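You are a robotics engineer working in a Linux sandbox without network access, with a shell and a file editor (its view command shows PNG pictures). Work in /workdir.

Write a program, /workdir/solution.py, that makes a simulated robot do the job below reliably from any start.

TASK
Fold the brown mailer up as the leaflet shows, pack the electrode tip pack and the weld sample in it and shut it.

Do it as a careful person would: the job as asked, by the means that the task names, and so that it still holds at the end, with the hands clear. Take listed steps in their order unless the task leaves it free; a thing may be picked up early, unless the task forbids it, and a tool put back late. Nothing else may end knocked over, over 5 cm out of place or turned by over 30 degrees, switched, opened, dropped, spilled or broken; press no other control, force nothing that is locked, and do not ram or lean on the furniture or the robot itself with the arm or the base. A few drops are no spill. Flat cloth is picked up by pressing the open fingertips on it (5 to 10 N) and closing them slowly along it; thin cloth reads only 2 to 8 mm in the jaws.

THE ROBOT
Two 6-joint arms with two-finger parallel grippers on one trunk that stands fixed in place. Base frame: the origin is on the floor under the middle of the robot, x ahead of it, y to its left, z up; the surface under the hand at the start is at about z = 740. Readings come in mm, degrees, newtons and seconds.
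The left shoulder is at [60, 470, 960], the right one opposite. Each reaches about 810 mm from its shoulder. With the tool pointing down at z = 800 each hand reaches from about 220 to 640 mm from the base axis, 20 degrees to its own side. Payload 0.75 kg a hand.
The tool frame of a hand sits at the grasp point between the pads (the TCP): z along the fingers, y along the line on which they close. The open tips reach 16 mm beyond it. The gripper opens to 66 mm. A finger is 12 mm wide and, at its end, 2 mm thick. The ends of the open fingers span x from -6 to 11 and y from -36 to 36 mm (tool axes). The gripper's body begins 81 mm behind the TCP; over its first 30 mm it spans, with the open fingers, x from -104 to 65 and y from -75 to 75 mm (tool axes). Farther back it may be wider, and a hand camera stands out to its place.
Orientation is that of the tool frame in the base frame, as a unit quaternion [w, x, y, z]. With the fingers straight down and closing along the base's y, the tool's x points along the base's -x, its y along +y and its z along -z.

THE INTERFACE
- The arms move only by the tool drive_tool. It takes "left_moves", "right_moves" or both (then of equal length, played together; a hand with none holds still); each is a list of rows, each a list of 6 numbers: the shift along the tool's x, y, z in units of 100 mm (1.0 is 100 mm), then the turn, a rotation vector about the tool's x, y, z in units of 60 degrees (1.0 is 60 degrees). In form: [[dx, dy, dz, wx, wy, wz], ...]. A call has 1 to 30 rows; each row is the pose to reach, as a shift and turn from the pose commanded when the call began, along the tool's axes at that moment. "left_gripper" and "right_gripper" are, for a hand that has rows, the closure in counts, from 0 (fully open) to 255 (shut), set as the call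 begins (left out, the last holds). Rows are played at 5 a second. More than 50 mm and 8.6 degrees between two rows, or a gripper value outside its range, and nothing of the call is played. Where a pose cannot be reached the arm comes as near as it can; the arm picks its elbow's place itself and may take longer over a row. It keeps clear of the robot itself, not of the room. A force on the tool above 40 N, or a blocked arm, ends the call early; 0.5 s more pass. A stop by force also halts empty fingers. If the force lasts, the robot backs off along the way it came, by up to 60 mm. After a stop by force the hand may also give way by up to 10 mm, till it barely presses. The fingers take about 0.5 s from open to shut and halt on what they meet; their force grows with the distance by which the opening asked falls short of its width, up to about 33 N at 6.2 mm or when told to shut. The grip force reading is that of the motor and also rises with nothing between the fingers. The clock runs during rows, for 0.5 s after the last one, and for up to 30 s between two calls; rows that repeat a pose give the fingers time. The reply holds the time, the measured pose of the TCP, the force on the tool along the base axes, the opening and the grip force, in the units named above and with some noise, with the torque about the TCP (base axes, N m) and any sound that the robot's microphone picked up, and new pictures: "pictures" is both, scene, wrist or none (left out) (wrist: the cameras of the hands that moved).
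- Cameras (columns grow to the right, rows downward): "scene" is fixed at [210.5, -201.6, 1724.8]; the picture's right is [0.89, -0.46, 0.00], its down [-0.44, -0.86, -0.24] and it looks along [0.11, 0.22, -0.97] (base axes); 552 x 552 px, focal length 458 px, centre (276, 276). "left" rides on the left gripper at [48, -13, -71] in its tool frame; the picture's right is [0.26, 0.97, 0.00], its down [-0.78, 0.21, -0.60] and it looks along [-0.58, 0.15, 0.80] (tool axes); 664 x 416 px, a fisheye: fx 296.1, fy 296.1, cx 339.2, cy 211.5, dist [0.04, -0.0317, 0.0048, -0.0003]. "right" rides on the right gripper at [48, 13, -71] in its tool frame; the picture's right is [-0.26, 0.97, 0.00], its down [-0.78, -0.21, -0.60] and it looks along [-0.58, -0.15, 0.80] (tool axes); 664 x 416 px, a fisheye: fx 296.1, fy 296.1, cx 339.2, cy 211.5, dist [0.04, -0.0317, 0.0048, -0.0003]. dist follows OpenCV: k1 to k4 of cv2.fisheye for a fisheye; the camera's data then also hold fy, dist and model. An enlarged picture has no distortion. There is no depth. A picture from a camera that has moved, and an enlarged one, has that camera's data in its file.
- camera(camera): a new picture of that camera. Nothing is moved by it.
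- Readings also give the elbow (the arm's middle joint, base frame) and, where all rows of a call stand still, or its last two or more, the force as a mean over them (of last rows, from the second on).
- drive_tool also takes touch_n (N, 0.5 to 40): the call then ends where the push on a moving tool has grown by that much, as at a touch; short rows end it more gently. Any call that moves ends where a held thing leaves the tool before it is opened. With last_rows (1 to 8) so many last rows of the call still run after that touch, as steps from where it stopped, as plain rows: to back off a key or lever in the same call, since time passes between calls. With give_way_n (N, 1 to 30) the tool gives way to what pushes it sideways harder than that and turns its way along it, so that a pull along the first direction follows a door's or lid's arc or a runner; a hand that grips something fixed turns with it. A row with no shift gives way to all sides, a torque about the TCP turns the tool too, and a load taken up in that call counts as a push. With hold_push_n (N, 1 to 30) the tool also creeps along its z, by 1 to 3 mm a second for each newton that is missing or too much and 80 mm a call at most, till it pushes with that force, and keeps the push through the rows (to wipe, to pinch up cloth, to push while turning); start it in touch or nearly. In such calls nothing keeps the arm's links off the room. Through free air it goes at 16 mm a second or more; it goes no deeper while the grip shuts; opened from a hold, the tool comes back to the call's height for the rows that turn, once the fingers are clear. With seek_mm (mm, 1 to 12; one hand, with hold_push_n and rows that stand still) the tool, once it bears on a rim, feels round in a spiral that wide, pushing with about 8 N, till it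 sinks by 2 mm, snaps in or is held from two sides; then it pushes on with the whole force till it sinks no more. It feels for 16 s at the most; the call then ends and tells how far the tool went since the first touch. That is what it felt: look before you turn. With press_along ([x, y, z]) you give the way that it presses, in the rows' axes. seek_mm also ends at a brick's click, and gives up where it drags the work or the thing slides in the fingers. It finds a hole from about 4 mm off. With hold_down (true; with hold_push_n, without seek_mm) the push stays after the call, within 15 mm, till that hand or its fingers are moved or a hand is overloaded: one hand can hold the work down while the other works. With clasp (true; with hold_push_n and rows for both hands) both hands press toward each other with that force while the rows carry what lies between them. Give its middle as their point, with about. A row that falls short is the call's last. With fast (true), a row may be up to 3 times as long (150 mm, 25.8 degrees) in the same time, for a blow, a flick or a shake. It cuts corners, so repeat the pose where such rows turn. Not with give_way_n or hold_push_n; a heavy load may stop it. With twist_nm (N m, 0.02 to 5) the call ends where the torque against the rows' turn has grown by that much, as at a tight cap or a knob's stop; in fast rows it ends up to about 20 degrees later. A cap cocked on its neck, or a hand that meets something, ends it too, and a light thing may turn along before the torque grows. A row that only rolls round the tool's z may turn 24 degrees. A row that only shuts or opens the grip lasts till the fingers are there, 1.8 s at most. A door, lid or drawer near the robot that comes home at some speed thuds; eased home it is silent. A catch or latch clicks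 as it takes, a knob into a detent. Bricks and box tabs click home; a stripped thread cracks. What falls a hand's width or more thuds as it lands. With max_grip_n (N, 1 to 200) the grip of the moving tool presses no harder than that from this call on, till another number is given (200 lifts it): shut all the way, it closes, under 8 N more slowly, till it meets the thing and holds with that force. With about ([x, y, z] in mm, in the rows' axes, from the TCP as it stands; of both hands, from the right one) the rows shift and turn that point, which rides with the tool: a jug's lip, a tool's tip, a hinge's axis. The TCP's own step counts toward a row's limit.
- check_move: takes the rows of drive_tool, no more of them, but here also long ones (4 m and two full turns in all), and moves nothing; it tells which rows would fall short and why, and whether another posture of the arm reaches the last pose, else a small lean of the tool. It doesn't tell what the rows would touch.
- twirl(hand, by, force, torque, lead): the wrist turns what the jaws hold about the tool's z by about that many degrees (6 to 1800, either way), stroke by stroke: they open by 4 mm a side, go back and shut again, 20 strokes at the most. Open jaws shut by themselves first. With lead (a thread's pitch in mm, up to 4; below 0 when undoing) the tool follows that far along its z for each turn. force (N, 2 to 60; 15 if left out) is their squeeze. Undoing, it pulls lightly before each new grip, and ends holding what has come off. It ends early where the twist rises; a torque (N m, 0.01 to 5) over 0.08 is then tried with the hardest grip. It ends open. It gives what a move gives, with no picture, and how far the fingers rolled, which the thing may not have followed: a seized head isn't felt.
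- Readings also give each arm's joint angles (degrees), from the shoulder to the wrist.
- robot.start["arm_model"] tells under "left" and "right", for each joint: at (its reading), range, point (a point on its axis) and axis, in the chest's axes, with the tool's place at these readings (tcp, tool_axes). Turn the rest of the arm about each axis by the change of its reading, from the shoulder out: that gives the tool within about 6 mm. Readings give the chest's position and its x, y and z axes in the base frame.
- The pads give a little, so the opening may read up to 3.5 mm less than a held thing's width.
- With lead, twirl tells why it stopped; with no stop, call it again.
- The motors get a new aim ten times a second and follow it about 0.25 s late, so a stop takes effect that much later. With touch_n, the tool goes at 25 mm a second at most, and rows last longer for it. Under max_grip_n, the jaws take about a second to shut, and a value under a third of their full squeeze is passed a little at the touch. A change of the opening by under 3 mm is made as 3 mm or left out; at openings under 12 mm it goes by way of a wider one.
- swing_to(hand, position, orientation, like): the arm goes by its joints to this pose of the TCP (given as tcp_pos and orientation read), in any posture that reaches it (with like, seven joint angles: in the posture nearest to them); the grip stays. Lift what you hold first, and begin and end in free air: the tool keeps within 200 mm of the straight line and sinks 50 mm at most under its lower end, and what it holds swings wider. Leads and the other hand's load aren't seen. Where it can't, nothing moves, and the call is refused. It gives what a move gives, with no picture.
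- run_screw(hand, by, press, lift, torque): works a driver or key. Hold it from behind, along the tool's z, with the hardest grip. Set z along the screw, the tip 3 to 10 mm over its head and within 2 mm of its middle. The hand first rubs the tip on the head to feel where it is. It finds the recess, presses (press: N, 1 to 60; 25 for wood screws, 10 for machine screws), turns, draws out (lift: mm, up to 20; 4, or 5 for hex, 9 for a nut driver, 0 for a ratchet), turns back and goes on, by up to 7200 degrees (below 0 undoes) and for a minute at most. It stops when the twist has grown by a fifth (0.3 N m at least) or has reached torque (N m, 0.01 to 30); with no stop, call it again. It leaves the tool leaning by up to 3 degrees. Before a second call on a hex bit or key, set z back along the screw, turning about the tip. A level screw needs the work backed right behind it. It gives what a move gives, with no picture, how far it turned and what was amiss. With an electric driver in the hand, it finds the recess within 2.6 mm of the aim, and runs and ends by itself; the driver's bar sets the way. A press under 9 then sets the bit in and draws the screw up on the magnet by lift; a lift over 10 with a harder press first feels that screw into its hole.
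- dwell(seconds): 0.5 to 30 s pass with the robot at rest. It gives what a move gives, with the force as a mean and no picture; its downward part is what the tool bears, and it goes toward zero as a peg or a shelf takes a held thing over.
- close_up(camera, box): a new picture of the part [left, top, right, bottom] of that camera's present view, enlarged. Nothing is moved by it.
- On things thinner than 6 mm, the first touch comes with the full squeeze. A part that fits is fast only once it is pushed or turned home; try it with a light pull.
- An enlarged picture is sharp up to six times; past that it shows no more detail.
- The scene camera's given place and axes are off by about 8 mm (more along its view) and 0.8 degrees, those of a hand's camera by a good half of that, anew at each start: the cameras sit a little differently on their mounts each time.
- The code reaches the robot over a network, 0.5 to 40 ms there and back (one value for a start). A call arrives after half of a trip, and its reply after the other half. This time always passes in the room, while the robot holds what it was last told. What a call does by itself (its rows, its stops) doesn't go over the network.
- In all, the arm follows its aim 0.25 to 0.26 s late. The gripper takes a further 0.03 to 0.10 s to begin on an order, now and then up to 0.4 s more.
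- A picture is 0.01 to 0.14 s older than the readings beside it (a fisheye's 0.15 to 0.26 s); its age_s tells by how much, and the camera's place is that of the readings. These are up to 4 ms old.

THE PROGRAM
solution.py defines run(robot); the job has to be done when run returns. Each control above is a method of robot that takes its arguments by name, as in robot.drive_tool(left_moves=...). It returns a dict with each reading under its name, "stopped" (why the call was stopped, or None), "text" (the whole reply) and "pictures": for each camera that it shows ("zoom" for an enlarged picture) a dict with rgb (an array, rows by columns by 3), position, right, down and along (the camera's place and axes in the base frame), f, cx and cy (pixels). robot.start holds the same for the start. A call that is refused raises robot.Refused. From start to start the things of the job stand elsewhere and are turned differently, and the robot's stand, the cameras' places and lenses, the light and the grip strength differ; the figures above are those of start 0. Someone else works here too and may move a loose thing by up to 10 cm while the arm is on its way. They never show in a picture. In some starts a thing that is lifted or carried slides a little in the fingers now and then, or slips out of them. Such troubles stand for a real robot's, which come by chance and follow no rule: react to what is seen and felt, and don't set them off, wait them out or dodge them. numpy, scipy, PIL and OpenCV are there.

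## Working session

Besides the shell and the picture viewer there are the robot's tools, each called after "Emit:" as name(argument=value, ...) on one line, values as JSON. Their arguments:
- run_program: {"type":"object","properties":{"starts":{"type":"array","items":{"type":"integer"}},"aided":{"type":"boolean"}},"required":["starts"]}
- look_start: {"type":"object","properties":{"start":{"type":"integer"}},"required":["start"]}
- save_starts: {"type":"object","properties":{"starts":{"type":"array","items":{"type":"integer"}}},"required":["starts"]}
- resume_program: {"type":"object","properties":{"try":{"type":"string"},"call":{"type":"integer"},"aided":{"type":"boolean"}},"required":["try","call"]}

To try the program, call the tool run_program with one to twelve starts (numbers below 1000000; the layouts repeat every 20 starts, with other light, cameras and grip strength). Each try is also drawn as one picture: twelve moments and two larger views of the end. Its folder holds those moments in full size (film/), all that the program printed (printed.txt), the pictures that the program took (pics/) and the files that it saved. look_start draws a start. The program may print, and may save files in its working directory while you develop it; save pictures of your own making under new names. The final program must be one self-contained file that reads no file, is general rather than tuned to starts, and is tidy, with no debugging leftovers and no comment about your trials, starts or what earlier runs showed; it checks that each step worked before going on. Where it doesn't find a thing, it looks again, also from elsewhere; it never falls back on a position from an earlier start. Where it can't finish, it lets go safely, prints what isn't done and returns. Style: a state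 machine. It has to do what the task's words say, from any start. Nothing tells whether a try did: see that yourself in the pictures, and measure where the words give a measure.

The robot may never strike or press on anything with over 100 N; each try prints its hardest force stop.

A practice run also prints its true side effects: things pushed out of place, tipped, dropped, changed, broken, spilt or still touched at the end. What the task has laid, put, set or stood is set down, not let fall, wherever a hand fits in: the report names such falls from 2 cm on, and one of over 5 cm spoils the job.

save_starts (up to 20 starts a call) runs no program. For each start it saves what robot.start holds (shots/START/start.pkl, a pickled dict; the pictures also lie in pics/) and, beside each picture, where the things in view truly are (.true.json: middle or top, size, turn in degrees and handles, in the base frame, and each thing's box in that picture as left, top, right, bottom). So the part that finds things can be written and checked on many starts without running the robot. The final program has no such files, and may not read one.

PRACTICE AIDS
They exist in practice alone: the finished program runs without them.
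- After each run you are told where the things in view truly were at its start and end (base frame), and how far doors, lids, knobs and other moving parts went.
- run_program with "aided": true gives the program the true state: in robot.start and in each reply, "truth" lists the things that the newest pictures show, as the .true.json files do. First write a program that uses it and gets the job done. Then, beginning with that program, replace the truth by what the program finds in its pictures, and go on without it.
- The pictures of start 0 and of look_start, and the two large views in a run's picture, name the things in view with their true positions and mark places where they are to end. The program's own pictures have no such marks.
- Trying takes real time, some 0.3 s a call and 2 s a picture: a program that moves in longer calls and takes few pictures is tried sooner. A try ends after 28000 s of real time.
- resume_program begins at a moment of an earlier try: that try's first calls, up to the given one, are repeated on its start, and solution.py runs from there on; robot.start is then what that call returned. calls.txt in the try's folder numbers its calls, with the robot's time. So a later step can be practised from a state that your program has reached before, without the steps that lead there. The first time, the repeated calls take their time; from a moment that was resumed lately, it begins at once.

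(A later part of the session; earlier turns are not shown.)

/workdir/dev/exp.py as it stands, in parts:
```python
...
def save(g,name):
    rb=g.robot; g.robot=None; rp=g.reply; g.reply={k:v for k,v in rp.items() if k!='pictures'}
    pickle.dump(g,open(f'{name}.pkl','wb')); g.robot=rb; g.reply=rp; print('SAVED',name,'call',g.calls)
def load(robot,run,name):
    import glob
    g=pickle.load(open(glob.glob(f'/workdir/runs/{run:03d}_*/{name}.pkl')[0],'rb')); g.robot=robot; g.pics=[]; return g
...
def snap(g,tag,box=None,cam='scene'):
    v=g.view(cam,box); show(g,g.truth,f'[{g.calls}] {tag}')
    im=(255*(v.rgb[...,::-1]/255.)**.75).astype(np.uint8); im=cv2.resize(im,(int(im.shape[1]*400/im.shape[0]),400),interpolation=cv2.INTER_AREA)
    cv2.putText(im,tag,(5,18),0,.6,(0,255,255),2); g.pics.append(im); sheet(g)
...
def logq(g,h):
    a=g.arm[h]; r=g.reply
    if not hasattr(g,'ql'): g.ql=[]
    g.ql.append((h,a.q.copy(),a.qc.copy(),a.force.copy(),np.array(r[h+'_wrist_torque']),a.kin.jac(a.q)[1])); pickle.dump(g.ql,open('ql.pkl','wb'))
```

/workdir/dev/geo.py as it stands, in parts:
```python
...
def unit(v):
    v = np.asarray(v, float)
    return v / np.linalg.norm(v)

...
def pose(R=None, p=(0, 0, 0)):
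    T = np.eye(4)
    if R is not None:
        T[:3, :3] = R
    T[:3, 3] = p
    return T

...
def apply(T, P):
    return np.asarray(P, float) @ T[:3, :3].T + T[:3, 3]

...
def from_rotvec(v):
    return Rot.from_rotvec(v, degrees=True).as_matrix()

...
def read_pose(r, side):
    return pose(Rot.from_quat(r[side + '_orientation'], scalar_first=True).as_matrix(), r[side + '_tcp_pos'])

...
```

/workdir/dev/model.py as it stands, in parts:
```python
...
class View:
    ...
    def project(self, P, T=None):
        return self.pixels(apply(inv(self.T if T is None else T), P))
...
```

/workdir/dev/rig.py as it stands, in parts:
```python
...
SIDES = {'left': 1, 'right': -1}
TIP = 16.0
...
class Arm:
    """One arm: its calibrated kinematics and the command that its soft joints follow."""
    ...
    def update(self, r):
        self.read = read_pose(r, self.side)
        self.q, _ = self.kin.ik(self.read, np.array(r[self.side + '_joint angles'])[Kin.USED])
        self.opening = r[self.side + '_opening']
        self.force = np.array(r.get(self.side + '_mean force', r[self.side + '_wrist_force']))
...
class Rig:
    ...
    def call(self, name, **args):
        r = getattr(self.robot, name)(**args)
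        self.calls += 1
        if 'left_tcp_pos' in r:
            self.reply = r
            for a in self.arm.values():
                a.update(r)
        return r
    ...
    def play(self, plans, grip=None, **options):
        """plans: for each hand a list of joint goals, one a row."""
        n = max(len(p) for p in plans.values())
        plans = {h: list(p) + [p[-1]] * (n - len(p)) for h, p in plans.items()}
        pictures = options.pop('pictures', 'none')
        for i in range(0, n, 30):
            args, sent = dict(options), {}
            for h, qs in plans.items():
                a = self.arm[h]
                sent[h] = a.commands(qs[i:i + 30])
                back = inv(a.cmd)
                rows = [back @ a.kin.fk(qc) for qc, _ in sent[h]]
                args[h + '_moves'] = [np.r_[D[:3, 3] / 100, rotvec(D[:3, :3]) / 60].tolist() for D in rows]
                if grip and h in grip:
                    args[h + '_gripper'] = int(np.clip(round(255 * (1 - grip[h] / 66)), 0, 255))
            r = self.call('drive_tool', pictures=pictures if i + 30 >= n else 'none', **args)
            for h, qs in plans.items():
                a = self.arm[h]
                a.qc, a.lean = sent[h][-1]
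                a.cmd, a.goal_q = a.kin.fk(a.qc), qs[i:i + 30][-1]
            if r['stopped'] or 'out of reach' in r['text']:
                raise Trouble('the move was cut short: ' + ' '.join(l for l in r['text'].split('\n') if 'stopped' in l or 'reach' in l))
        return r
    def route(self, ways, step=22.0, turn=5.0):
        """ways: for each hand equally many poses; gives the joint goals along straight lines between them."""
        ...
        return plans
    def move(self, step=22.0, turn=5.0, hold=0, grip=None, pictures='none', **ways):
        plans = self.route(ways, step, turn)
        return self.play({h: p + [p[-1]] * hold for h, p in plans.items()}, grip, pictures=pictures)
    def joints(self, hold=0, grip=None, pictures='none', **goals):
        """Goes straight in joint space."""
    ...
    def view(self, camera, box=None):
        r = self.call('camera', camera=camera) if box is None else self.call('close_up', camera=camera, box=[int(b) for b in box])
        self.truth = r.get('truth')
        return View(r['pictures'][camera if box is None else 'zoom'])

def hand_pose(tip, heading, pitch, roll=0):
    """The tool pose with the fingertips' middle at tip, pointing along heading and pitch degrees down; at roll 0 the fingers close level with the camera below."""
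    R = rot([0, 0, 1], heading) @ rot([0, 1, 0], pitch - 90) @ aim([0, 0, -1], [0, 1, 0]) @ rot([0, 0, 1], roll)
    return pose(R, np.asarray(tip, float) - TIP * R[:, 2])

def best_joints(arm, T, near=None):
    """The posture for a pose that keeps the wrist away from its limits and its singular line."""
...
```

Emit:
resume_program(try="006_start1", call=14, aided=true)

```text
start 1: the program crashed; ended at 77 s after 13 calls; force stops 1, the hardest at 40 N; side effects: lab mailer is still touched; lab mailer left inner is still touched; picture: runs/009_start1/film.png
truly, at the start (base frame, mm): brown mailer middle [335.0, -42.0, 741.0], turned -93.0 degrees; electrode tip pack middle [312.0, -290.0, 748.0], turned -22.0 degrees; brown mailer inside top [339.0, -42.0, 743.0], turned -93.0 degrees; weld sample middle [484.0, 195.0, 748.0], turned 118.0 degrees; brown mailer right back ear middle [404.0, -145.0, 741.0], turned to 0.0 degrees (shut 90.0, open 0.0); brown mailer right inner wall middle [327.0, -218.0, 741.0], turned to -0.0 degrees (shut 90.0, open 0.0); brown mailer right wall top middle [328.0, -187.0, 741.0], turned to -0.0 degrees (shut 90.0, open 0.0); brown mailer right lid wing middle [480.0, -142.0, 741.0], turned to 0.0 degrees (shut 90.0, open 0.0); brown mailer right outer wall middle [330.0, -154.0, 741.0], turned to -0.0 degrees (shut 90.0, open 0.0); brown mailer back wall middle [411.0, -45.0, 741.0], turned to -0.0 degrees (shut 90.0, open 0.0); brown mailer lid middle [484.0, -49.0, 741.0], turned to -0.0 degrees (shut 90.0, open 0.0); brown mailer right front ear middle [257.0, -138.0, 741.0], turned to -0.0 degrees (shut 90.0, open 0.0); brown mailer tuck flap middle [554.0, -52.0, 741.0], turned to -0.0 degrees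 (shut 90.0, open 0.0); brown mailer left front ear middle [266.0, 61.0, 741.0], turned to -0.0 degrees (shut 90.0, open 0.0); brown mailer left outer wall middle [340.0, 71.0, 741.0], turned to -0.0 degrees (shut 90.0, open 0.0); brown mailer left wall top middle [342.0, 103.0, 741.0], turned to -0.0 degrees (shut 90.0, open 0.0)
truly, at the end (base frame, mm): brown mailer middle [338.0, -46.0, 741.0], turned -95.0 degrees; electrode tip pack middle [312.0, -290.0, 748.0], turned -22.0 degrees; brown mailer inside top [342.0, -46.0, 743.0], turned -95.0 degrees; weld sample middle [484.0, 195.0, 748.0], turned 118.0 degrees; brown mailer right outer wall middle [328.0, -158.0, 742.0], turned to 0.1 degrees (shut 90.0, open 0.0); brown mailer left inner wall middle [354.0, 130.0, 742.0], turned to -0.0 degrees (shut 90.0, open 0.0); brown mailer right wall top middle [325.0, -190.0, 742.0], turned to -0.0 degrees (shut 90.0, open 0.0); brown mailer left wall top middle [351.0, 98.0, 742.0], turned to -0.0 degrees (shut 90.0, open 0.0); brown mailer right back ear middle [403.0, -152.0, 742.0], turned to 0.1 degrees (shut 90.0, open 0.0); brown mailer right front ear middle [256.0, -139.0, 742.0], turned to 0.1 degrees (shut 90.0, open 0.0); brown mailer right inner wall middle [323.0, -221.0, 742.0], turned to -0.0 degrees (shut 90.0, open 0.0); brown mailer back wall middle [414.0, -53.0, 742.0], turned to 0.1 degrees (shut 90.0, open 0.0); brown mailer left outer wall middle [349.0, 66.0, 742.0], turned to 0.0 degrees (shut 90.0, open 0.0); brown mailer front wall middle [264.0, -39.0, 742.0], turned to 0.0 degrees (shut 90.0, open 0.0); brown mailer left front ear middle [274.0, 60.0, 742.0], turned to -0.0 degrees (shut 90.0, open 0.0); brown mailer left back ear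 middle [421.0, 47.0, 742.0], turned to 0.0 degrees (shut 90.0, open 0.0)
truly, parts that move: brown mailer right back ear turns from 90 (shut) to 0 (open) degrees: 0 at the start, 0 to 0.1 on the way, 0.1 at the end; brown mailer right inner wall turns from 90 (shut) to 0 (open) degrees: -0 at the start, -0 to -0 on the way, -0 at the end; brown mailer right wall top turns from 90 (shut) to 0 (open) degrees: -0 at the start, -0 to -0 on the way, -0 at the end; brown mailer right lid wing turns from 90 (shut) to 0 (open) degrees: 0 at the start, 0 to 0 on the way, 0 at the end; brown mailer right outer wall turns from 90 (shut) to 0 (open) degrees: -0 at the start, -0 to 0.1 on the way, 0.1 at the end; brown mailer back wall turns from 90 (shut) to 0 (open) degrees: -0 at the start, -0 to 0.1 on the way, 0.1 at the end; brown mailer lid turns from 90 (shut) to 0 (open) degrees: -0 at the start, -0 to -0 on the way, 0 at the end; brown mailer right front ear turns from 90 (shut) to 0 (open) degrees: -0 at the start, -0 to 0.1 on the way, 0.1 at the end
[64.4  3.4  7.6] [ 8.7  7.6 19. ]
SAVED held call 19
[-206.4   27.9    1. ] [-7.2  7.9  5.9]
[-170.8   23.9   39.3] [-1.9  1.1 -6.5]
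[23] lift M=[336.0, -42.0, 741.0],-93.0,0
[25] release M=[336.0, -42.0, 741.0],-93.0,0
Traceback (most recent call last):
  File "solution.py", line 25, in run
    g.move(left=[low(-225,0,2,45),low(-205,0,2,45),low(-170,0,4,45)],step=8); snap(g,'under',B)
    ~~~~~~^^^^^^^^^^^^^^^^^^^^^^^^^^^^^^^^^^^^^^^^^^^^^^^^^^^^^^^^^^^^^^^^^^
  File "/workdir/dev/rig.py", line 109, in move
    return self.play({h: p + [p[-1]] * hold for h, p in plans.items()}, grip, pictures=pictures)
           ~~~~~~~~~^^^^^^^^^^^^^^^^^^^^^^^^^^^^^^^^^^^^^^^^^^^^^^^^^^^^^^^^^^^^^^^^^^^^^^^^^^^^
  File "/workdir/dev/rig.py", line 89, in play
    raise Trouble('the move was cut short: ' + ' '.join(l for l in r['text'].split('\n') if 'stopped' in l or 'reach' in l))
rig.Trouble: the move was cut short: stopped in row 13 (left hand): the force on the tool passed its limit at 40 N (the readings are from after the stop); the commanded pose is now the measured one
```

View /workdir/view/a.png

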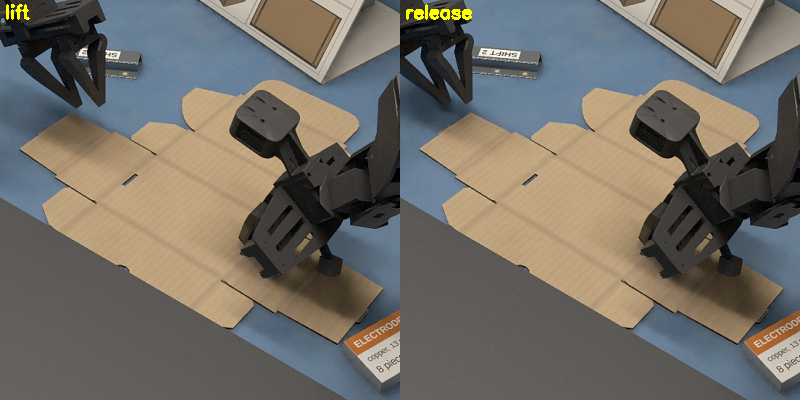

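```bash
cd /workdir/dev; python3 - <<'E'
s=open('rig.py').read()
s=s.replace("""grip=None, pictures='none', **ways):
        plans = self.route(ways, step, turn)
        return self.play({h: p + [p[-1]] * hold for h, p in plans.items()}, grip, pictures=pictures)""","""grip=None, pictures='none', squeeze=None, **ways):
        plans = self.route(ways, step, turn)
        options = {'max_grip_n': squeeze} if squeeze else {}
        return self.play({h: p + [p[-1]] * hold for h, p in plans.items()}, grip, pictures=pictures, **options)""")
open('rig.py','w').write(s)
E
cat > ../solution.py <<'E'
import sys; sys.path.insert(0,'/workdir/dev')
from exp import *
def run(robot):
    g=load(robot,9,'held'); M=g.M
    B=[160,200,460,500]
    W=lambda x,y,z: apply(M,[x,y,z])
    R=g.arm['right']; L=g.arm['left']
    def low(x,y,z,pitch=78,op=66):
        T=hand_pose(W(x,y,z),-93,pitch,90); s=np.sign(T[2,1]); T[:3,3]+=T[:3,1]*s*op/2; return T
    def lt():
        T=L.T; s=np.sign(T[2,1]); return apply(inv(M),apply(T,[0,-s*L.opening/2,TIP]))
    def pr(t): print(t,lt(),L.force,L.opening,g.reply['left_grip_force'])
    g.move(left=[low(-209,25,30),low(-209,25,8)],grip={'left':66})
    g.move(left=[low(-209,25,-.5)],step=3,hold=1); pr('down')
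    g.move(left=L.goal,hold=4,grip={'left':0},squeeze=4); pr('shut')
    g.move(left=L.goal,hold=4); pr('shut')
    for z in (3,8,16,30,45):
        g.move(left=low(-209,25,z),step=2); pr(z); snap(g,f'z {z}',cam='left')
    snap(g,'lift',B)
    save(g,'end')
E
```

```text
(no output)
```

Emit:
resume_program(try="009_start1", call=19, aided=true)

```text
start 1: the program ran to its end; ended at 77 s after 15 calls; force stops 0; side effects: lab mailer is still touched; picture: runs/010_start1/film.png
truly, at the start (base frame, mm): brown mailer middle [335.0, -42.0, 741.0], turned -93.0 degrees; electrode tip pack middle [312.0, -290.0, 748.0], turned -22.0 degrees; brown mailer inside top [339.0, -42.0, 743.0], turned -93.0 degrees; weld sample middle [484.0, 195.0, 748.0], turned 118.0 degrees; brown mailer right back ear middle [404.0, -145.0, 741.0], turned to 0.0 degrees (shut 90.0, open 0.0); brown mailer right inner wall middle [327.0, -218.0, 741.0], turned to -0.0 degrees (shut 90.0, open 0.0); brown mailer right wall top middle [328.0, -187.0, 741.0], turned to -0.0 degrees (shut 90.0, open 0.0); brown mailer right lid wing middle [480.0, -142.0, 741.0], turned to 0.0 degrees (shut 90.0, open 0.0); brown mailer right outer wall middle [330.0, -154.0, 741.0], turned to -0.0 degrees (shut 90.0, open 0.0); brown mailer back wall middle [411.0, -45.0, 741.0], turned to -0.0 degrees (shut 90.0, open 0.0); brown mailer lid middle [484.0, -49.0, 741.0], turned to -0.0 degrees (shut 90.0, open 0.0); brown mailer right front ear middle [257.0, -138.0, 741.0], turned to -0.0 degrees (shut 90.0, open 0.0); brown mailer tuck flap middle [554.0, -52.0, 741.0], turned to -0.0 degrees (shut 90.0, open 0.0); brown mailer left front ear middle [266.0, 61.0, 741.0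], turned to -0.0 degrees (shut 90.0, open 0.0); brown mailer left outer wall middle [340.0, 71.0, 741.0], turned to -0.0 degrees (shut 90.0, open 0.0); brown mailer left wall top middle [342.0, 103.0, 741.0], turned to -0.0 degrees (shut 90.0, open 0.0)
truly, at the end (base frame, mm): brown mailer middle [336.0, -42.0, 741.0], turned -93.0 degrees; electrode tip pack middle [312.0, -290.0, 748.0], turned -22.0 degrees; brown mailer inside top [340.0, -43.0, 743.0], turned -93.0 degrees; weld sample middle [484.0, 195.0, 748.0], turned 118.0 degrees; brown mailer right outer wall middle [330.0, -155.0, 742.0], turned to 0.1 degrees (shut 90.0, open 0.0); brown mailer left inner wall middle [345.0, 134.0, 742.0], turned to -0.9 degrees (shut 90.0, open 0.0); brown mailer right wall top middle [328.0, -187.0, 742.0], turned to -0.0 degrees (shut 90.0, open 0.0); brown mailer right back ear middle [404.0, -146.0, 742.0], turned to 0.1 degrees (shut 90.0, open 0.0); brown mailer left wall top middle [344.0, 102.0, 742.0], turned to -0.9 degrees (shut 90.0, open 0.0); brown mailer right front ear middle [256.0, -138.0, 742.0], turned to 0.0 degrees (shut 90.0, open 0.0); brown mailer left outer wall middle [342.0, 70.0, 742.0], turned to 0.9 degrees (shut 90.0, open 0.0); brown mailer right inner wall middle [326.0, -218.0, 742.0], turned to -0.0 degrees (shut 90.0, open 0.0); brown mailer back wall middle [411.0, -46.0, 741.0], turned to 0.0 degrees (shut 90.0, open 0.0); brown mailer front wall middle [261.0, -38.0, 742.0], turned to 0.0 degrees (shut 90.0, open 0.0); brown mailer left back ear middle [415.0, 53.0, 742.0], turned to 0.0 degrees (shut 90.0, open 0.0); brown mailer left front ear middle [267.0, 62.0, 742.0], turned to -0.0 degrees (shut 90.0, open 0.0)
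truly, parts that move: brown mailer right back ear turns from 90 (shut) to 0 (open) degrees: 0 at the start, 0 to 0.1 on the way, 0.1 at the end; brown mailer right inner wall turns from 90 (shut) to 0 (open) degrees: -0 at the start, -0 to -0 on the way, -0 at the end; brown mailer right wall top turns from 90 (shut) to 0 (open) degrees: -0 at the start, -0 to -0 on the way, -0 at the end; brown mailer right lid wing turns from 90 (shut) to 0 (open) degrees: 0 at the start, 0 to 0 on the way, 0 at the end; brown mailer right outer wall turns from 90 (shut) to 0 (open) degrees: -0 at the start, -0 to 0.1 on the way, 0.1 at the end; brown mailer back wall turns from 90 (shut) to 0 (open) degrees: -0 at the start, -0 to -0 on the way, 0 at the end; brown mailer lid turns from 90 (shut) to 0 (open) degrees: -0 at the start, -0 to -0 on the way, 0 at the end; brown mailer right front ear turns from 90 (shut) to 0 (open) degrees: -0 at the start, -0 to -0 on the way, 0 at the end
down [-207.    26.3    0.4] [-8.6  7.6  4.9] 65.9 0.0
shut [-204.    26.7    0.5] [ 3.6 -1.8  3.6] 45.6 2.4
shut [-203.4   27.1    0.6] [-0.4  7.6 -2.2] 41.6 2.8
3 [-203.2   27.5    2.2] [-1.1  8.3 -8.2] 42.1 4.2
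[25] z 3 M=[336.0, -42.0, 741.0],-93.0,0
8 [-202.7   27.5    8.6] [-0.9  8.2 -7. ] 41.9 3.6
[27] z 8 M=[336.0, -42.0, 741.0],-93.0,0 Linnerwall=1 Louterwall=3 Lwalltop=2
16 [-200.2   28.3   18.4] [ 1.6  6.2 -5.3] 38.3 2.8
[29] z 16 M=[336.0, -42.0, 741.0],-93.0,0 Linnerwall=9 Lwalltop=9
30 [-184.5   26.3   37.5] [ 2.8 -1.1 -5.2] 18.1 0.0
[31] z 30 M=[336.0, -42.0, 741.0],-93.0,0
45 [-176.2   26.4   53. ] [-0.8 -0.2 -7.1] 0.0 22.0
[33] z 45 M=[336.0, -42.0, 741.0],-93.0,0
[34] lift M=[336.0, -42.0, 741.0],-93.0,0
SAVED end call 34
```

```bash
cd /workdir; python3 -c "
import cv2,glob,numpy as np
f=sorted(glob.glob('runs/010_start1/pics/*_left.png'))[-5:-1]
ims=[cv2.resize((255*(cv2.imread(p)[40:260,120:460]/255.)**.7).astype('u1'),None,fx=2,fy=2,interpolation=cv2.INTER_CUBIC) for p in f]
cv2.imwrite('view/a.png',np.vstack([np.hstack(ims[:2]),np.hstack(ims[2:])]))"
```

```text
(no output)
```

View /workdir/view/a.png

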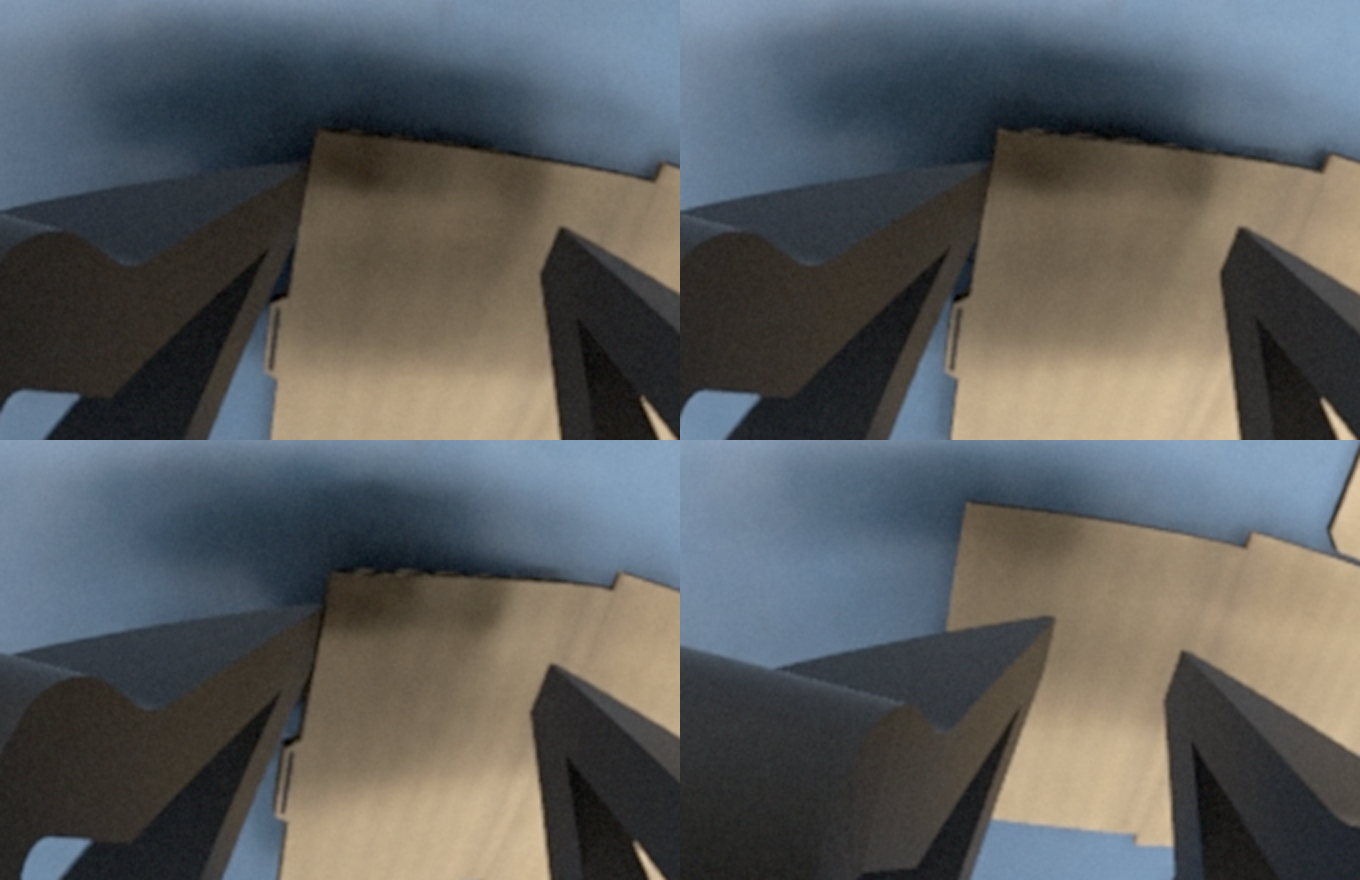

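```bash
cd /workdir/dev; cat > ../solution.py <<'E'
import sys; sys.path.insert(0,'/workdir/dev')
from exp import *
def run(robot):
    g=load(robot,6,'cal'); M=g.M
    L=g.arm['left']; R=g.arm['right']
    rng=np.random.default_rng(0)
    for hd,pi,ro in ((-90,75,90),(-100,45,0)):
        P={'left':np.array([300,260,740.]),'right':np.array([450,-260,740.])}
        def T(h,d): return hand_pose(P[h]+d,SIDES[h]*hd,pi,SIDES[h]*ro)
        g.joints(**{h:best_joints(g.arm[h],T(h,[0,0,50])) for h in SIDES},grip={'left':0,'right':0})
        g.move(**{h:T(h,[0,0,10]) for h in SIDES})
        for i in range(22):
            for h in SIDES: g.arm[h].push=np.array([0,0,-18.])+(rng.uniform(-1,1,3)*[11,11,6] if i else 0)
            g.move(**{h:(T(h,[0,0,1+(ro==0)*4]) if i==0 else g.arm[h].T) for h in SIDES},hold=3)
            for h in SIDES: logq(g,h)
        for h in SIDES: g.arm[h].push=None
        g.move(**{h:T(h,[0,0,60]) for h in SIDES})
    g.joints(right=best_joints(R,hand_pose([330,-400,930],0,90)))
    V=[]
    c=np.array([-224.7,-434.3,1433.8]); p=np.array([330,0,900.]); d=unit(p-c)
    z=unit(np.cross(d,[1,-.3,0])); z*=-np.sign(z[2])
    for y,op in ((np.cross(z,d),66),(np.cross(z,d),0),(d,0)):
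        T=pose(aim(z,y),p)
        try: q=best_joints(L,T)
        except Trouble: T=pose(aim(z,-y),p); q=best_joints(L,T)
        g.joints(left=q,grip={'left':op},hold=3)
        v0=g.view('scene'); u=v0.project(apply(L.T,[0,0,-60]))
        v=g.view('scene',[u[0]-85,u[1]-85,u[0]+85,u[1]+85]); V.append((v,L.T,op))
    pickle.dump(V,open('sil.pkl','wb'))
E
```

```text
(no output)
```

Emit:
resume_program(try="006_start1", call=14)

```text
start 1: the program crashed; ended at 58 s after 2 calls; force stops 0; side effects: none; picture: runs/011_start1/film.png
truly, at the start (base frame, mm): brown mailer middle [335.0, -42.0, 741.0], turned -93.0 degrees; electrode tip pack middle [312.0, -290.0, 748.0], turned -22.0 degrees; brown mailer inside top [339.0, -42.0, 743.0], turned -93.0 degrees; weld sample middle [484.0, 195.0, 748.0], turned 118.0 degrees; brown mailer right back ear middle [404.0, -145.0, 741.0], turned to 0.0 degrees (shut 90.0, open 0.0); brown mailer right inner wall middle [327.0, -218.0, 741.0], turned to -0.0 degrees (shut 90.0, open 0.0); brown mailer right wall top middle [328.0, -187.0, 741.0], turned to -0.0 degrees (shut 90.0, open 0.0); brown mailer right lid wing middle [480.0, -142.0, 741.0], turned to 0.0 degrees (shut 90.0, open 0.0); brown mailer right outer wall middle [330.0, -154.0, 741.0], turned to -0.0 degrees (shut 90.0, open 0.0); brown mailer back wall middle [411.0, -45.0, 741.0], turned to -0.0 degrees (shut 90.0, open 0.0); brown mailer lid middle [484.0, -49.0, 741.0], turned to -0.0 degrees (shut 90.0, open 0.0); brown mailer right front ear middle [257.0, -138.0, 741.0], turned to -0.0 degrees (shut 90.0, open 0.0); brown mailer tuck flap middle [554.0, -52.0, 741.0], turned to -0.0 degrees (shut 90.0, open 0.0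); brown mailer left front ear middle [266.0, 61.0, 741.0], turned to -0.0 degrees (shut 90.0, open 0.0); brown mailer left outer wall middle [340.0, 71.0, 741.0], turned to -0.0 degrees (shut 90.0, open 0.0); brown mailer left wall top middle [342.0, 103.0, 741.0], turned to -0.0 degrees (shut 90.0, open 0.0)
truly, at the end (base frame, mm): brown mailer middle [335.0, -42.0, 741.0], turned -93.0 degrees; electrode tip pack middle [312.0, -290.0, 748.0], turned -22.0 degrees; brown mailer inside top [339.0, -42.0, 743.0], turned -93.0 degrees; weld sample middle [484.0, 195.0, 748.0], turned 118.0 degrees; brown mailer right lid wing middle [480.0, -142.0, 741.0], turned to 0.0 degrees (shut 90.0, open 0.0); brown mailer right back ear middle [404.0, -145.0, 741.0], turned to 0.0 degrees (shut 90.0, open 0.0); brown mailer right inner wall middle [327.0, -218.0, 741.0], turned to -0.0 degrees (shut 90.0, open 0.0); brown mailer left inner wall middle [343.0, 134.0, 741.0], turned to -0.0 degrees (shut 90.0, open 0.0); brown mailer right wall top middle [328.0, -187.0, 741.0], turned to -0.0 degrees (shut 90.0, open 0.0); brown mailer right outer wall middle [330.0, -154.0, 741.0], turned to -0.0 degrees (shut 90.0, open 0.0); brown mailer left wall top middle [342.0, 103.0, 741.0], turned to -0.0 degrees (shut 90.0, open 0.0); brown mailer left outer wall middle [340.0, 71.0, 741.0], turned to -0.0 degrees (shut 90.0, open 0.0); brown mailer left front ear middle [266.0, 61.0, 741.0], turned to -0.0 degrees (shut 90.0, open 0.0); brown mailer lid middle [484.0, -49.0, 741.0], turned to -0.0 degrees (shut 90.0, open 0.0); brown mailer back wall middle [411.0, -45.0, 741.0], turned to -0.0 degrees (shut 90.0, open 0.0); brown mailer right front ear middle [257.0, -138.0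, 741.0], turned to -0.0 degrees (shut 90.0, open 0.0)
truly, parts that move: brown mailer right back ear turns from 90 (shut) to 0 (open) degrees: 0 at the start, 0 to 0 on the way, 0 at the end; brown mailer right inner wall turns from 90 (shut) to 0 (open) degrees: -0 at the start, -0 to -0 on the way, -0 at the end; brown mailer right wall top turns from 90 (shut) to 0 (open) degrees: -0 at the start, -0 to -0 on the way, -0 at the end; brown mailer right lid wing turns from 90 (shut) to 0 (open) degrees: 0 at the start, 0 to 0 on the way, 0 at the end; brown mailer right outer wall turns from 90 (shut) to 0 (open) degrees: -0 at the start, -0 to -0 on the way, -0 at the end; brown mailer back wall turns from 90 (shut) to 0 (open) degrees: -0 at the start, -0 to -0 on the way, -0 at the end; brown mailer lid turns from 90 (shut) to 0 (open) degrees: -0 at the start, -0 to -0 on the way, -0 at the end; brown mailer right front ear turns from 90 (shut) to 0 (open) degrees: -0 at the start, -0 to -0 on the way, -0 at the end
Traceback (most recent call last):
  File "solution.py", line 11, in run
    g.move(**{h:T(h,[0,0,10]) for h in SIDES})
    ~~~~~~^^^^^^^^^^^^^^^^^^^^^^^^^^^^^^^^^^^^
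  File "/workdir/dev/rig.py", line 108, in move
    plans = self.route(ways, step, turn)
  File "/workdir/dev/rig.py", line 104, in route
    raise Trouble(f'the {h} hand cannot reach {w[k][:3, 3].round()} (joints {q.round()}, short by {err:.0f})')
rig.Trouble: the left hand cannot reach [300. 264. 765.] (joints [  32.   18.  136.   36.   22. -176.], short by 14)
```

```bash
cd /workdir/dev; cat > dry.py <<'E'
"""Runs solution.py against an ideal arm without physics: python3 dry.py [start]"""
import sys,pickle,runpy,os,json
sys.path.insert(0,'/workdir/dev')
from rig import *
import exp
n=int(sys.argv[1]) if len(sys.argv)>1 else 1
class Mock:
    class Refused(Exception): pass
    def __init__(s):
        s.start=pickle.load(open(f'/workdir/shots/{n}/start.pkl','rb')); s.start['truth']=json.load(open(f'/workdir/shots/{n}/pics/000_scene.true.json'))['things']
        s.g=None; s.t=0; s.op={h:66 for h in SIDES}; s.lo={h:np.full(6,999.) for h in SIDES}; s.hi={h:np.full(6,-999.) for h in SIDES}
    def rep(s,qs={}):
        r=dict(s.start); r['pictures']=dict(r['pictures'],zoom=r['pictures']['scene']); r['time']=s.t
        for h in SIDES:
            a=s.g.arm[h]; q=qs.get(h,a.q); T=a.kin.fk(q)
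            r[h+'_tcp_pos']=T[:3,3].tolist(); r[h+'_orientation']=Rot.from_matrix(T[:3,:3]).as_quat(scalar_first=True).tolist(); r[h+'_joint angles']=np.insert(q,2,0).tolist(); r[h+'_opening']=s.op[h]
        return r
    def drive_tool(s,**k):
        for h in SIDES:
            if h+'_moves' in k:
                Ts=[np.eye(4)]+[pose(from_rotvec(np.array(r[3:])*60),np.array(r[:3])*100) for r in k[h+'_moves']]
                for A,B in zip(Ts,Ts[1:]):
                    d,a=gap(A,B)
                    if d>50 or a>8.6: print('ROW TOO LONG',h,d,a)
                n_=len(Ts)
            if h+'_gripper' in k: s.op[h]=66*(1-k[h+'_gripper']/255)
        s.t+=n_*.2+.3
        return s.rep(s.want)
    def swing_to(s,hand,like,**k): s.t+=1.5; return s.rep({hand:np.array(like)[Kin.USED]+s.g.arm[hand].sag})
    def camera(s,**k): return dict(pictures=s.rep()['pictures'],truth=s.start['truth'],stopped=None,text='')
    close_up=camera
    def dwell(s,seconds): s.t+=seconds; return s.rep()
m=Mock(); m.want={}
oc=Rig.call
def call(self,name,**a): m.g=self; return oc(self,name,**a)
Rig.call=call
ocm=Arm.commands
def cm(self,qs,*a,**k):
    m.want[self.side]=qs[-1]; Q=np.array(qs)
    m.lo[self.side]=np.minimum(m.lo[self.side],np.c_[Q[:,:4],np.abs(Q[:,4]),Q[:,5]].min(0)); m.hi[self.side]=np.maximum(m.hi[self.side],Q.max(0))
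    if np.abs(Q[:,4]).min()<9: print('NEAR SINGULAR',self.side,Q[np.abs(Q[:,4]).argmin()].round(),'call',m.g.calls+1)
    return ocm(self,qs,*a,**k)
Arm.commands=cm
os.makedirs('/tmp/dry',exist_ok=True); os.chdir('/tmp/dry'); exp.sheet=lambda g:None
import io,contextlib
buf=io.StringIO()
try:
    with contextlib.redirect_stdout(buf): runpy.run_path('/workdir/solution.py')['run'](m)
finally:
    print('\n'.join(l for l in buf.getvalue().split('\n') if l.startswith(('ROW','NEAR','!')))); print('dry time',round(m.t),{h:(m.lo[h].round(),m.hi[h].round()) for h in SIDES})
E
sed -i 's/((-90,75,90),(-100,45,0))/((-90,75,-90),(-110,45,0))/; s/\[300,260,740.\]/[330,240,740.]/' ../solution.py; python3 dry.py 2>&1 | tail -5
```

```text
ROW TOO LONG right 61.5394462988563 4.857087175388247
ROW TOO LONG right 50.51067795389044 2.3398538881251705
dry time 83 {'left': (array([  15.,   -3.,   91.,    3.,   24., -151.]), array([ 47.,  34., 128.,  66.,  62.,  25.])), 'right': (array([   9.,  -11.,   95.,   -0.,   37., -139.]), array([ 27.,  45., 124.,  51.,  66.,  24.]))}
```

```bash
cd /workdir; ls; ls dev runs; wc -l dev/*.py solution.py
```

```text
dev
pics
runs
shots
solution.py
start0
view
dev:
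__pycache__
an1.py
an2.py
an3.py
an4.py
an5.py
an6.py
dry.py
exp.py
geo.py
model.py
raw.py
rig.py
vis0.py

runs:
002_start8
003_start1
004_start7
005_start7
006_start1
007_start1
008_start1
009_start1
010_start1
011_start1
    8 dev/an1.py
   24 dev/an2.py
   16 dev/an3.py
   12 dev/an4.py
   29 dev/an5.py
    6 dev/an6.py
   50 dev/dry.py
   56 dev/exp.py
   84 dev/geo.py
   66 dev/model.py
   29 dev/raw.py
  158 dev/rig.py
   53 dev/vis0.py
   29 solution.py
  620 total
```

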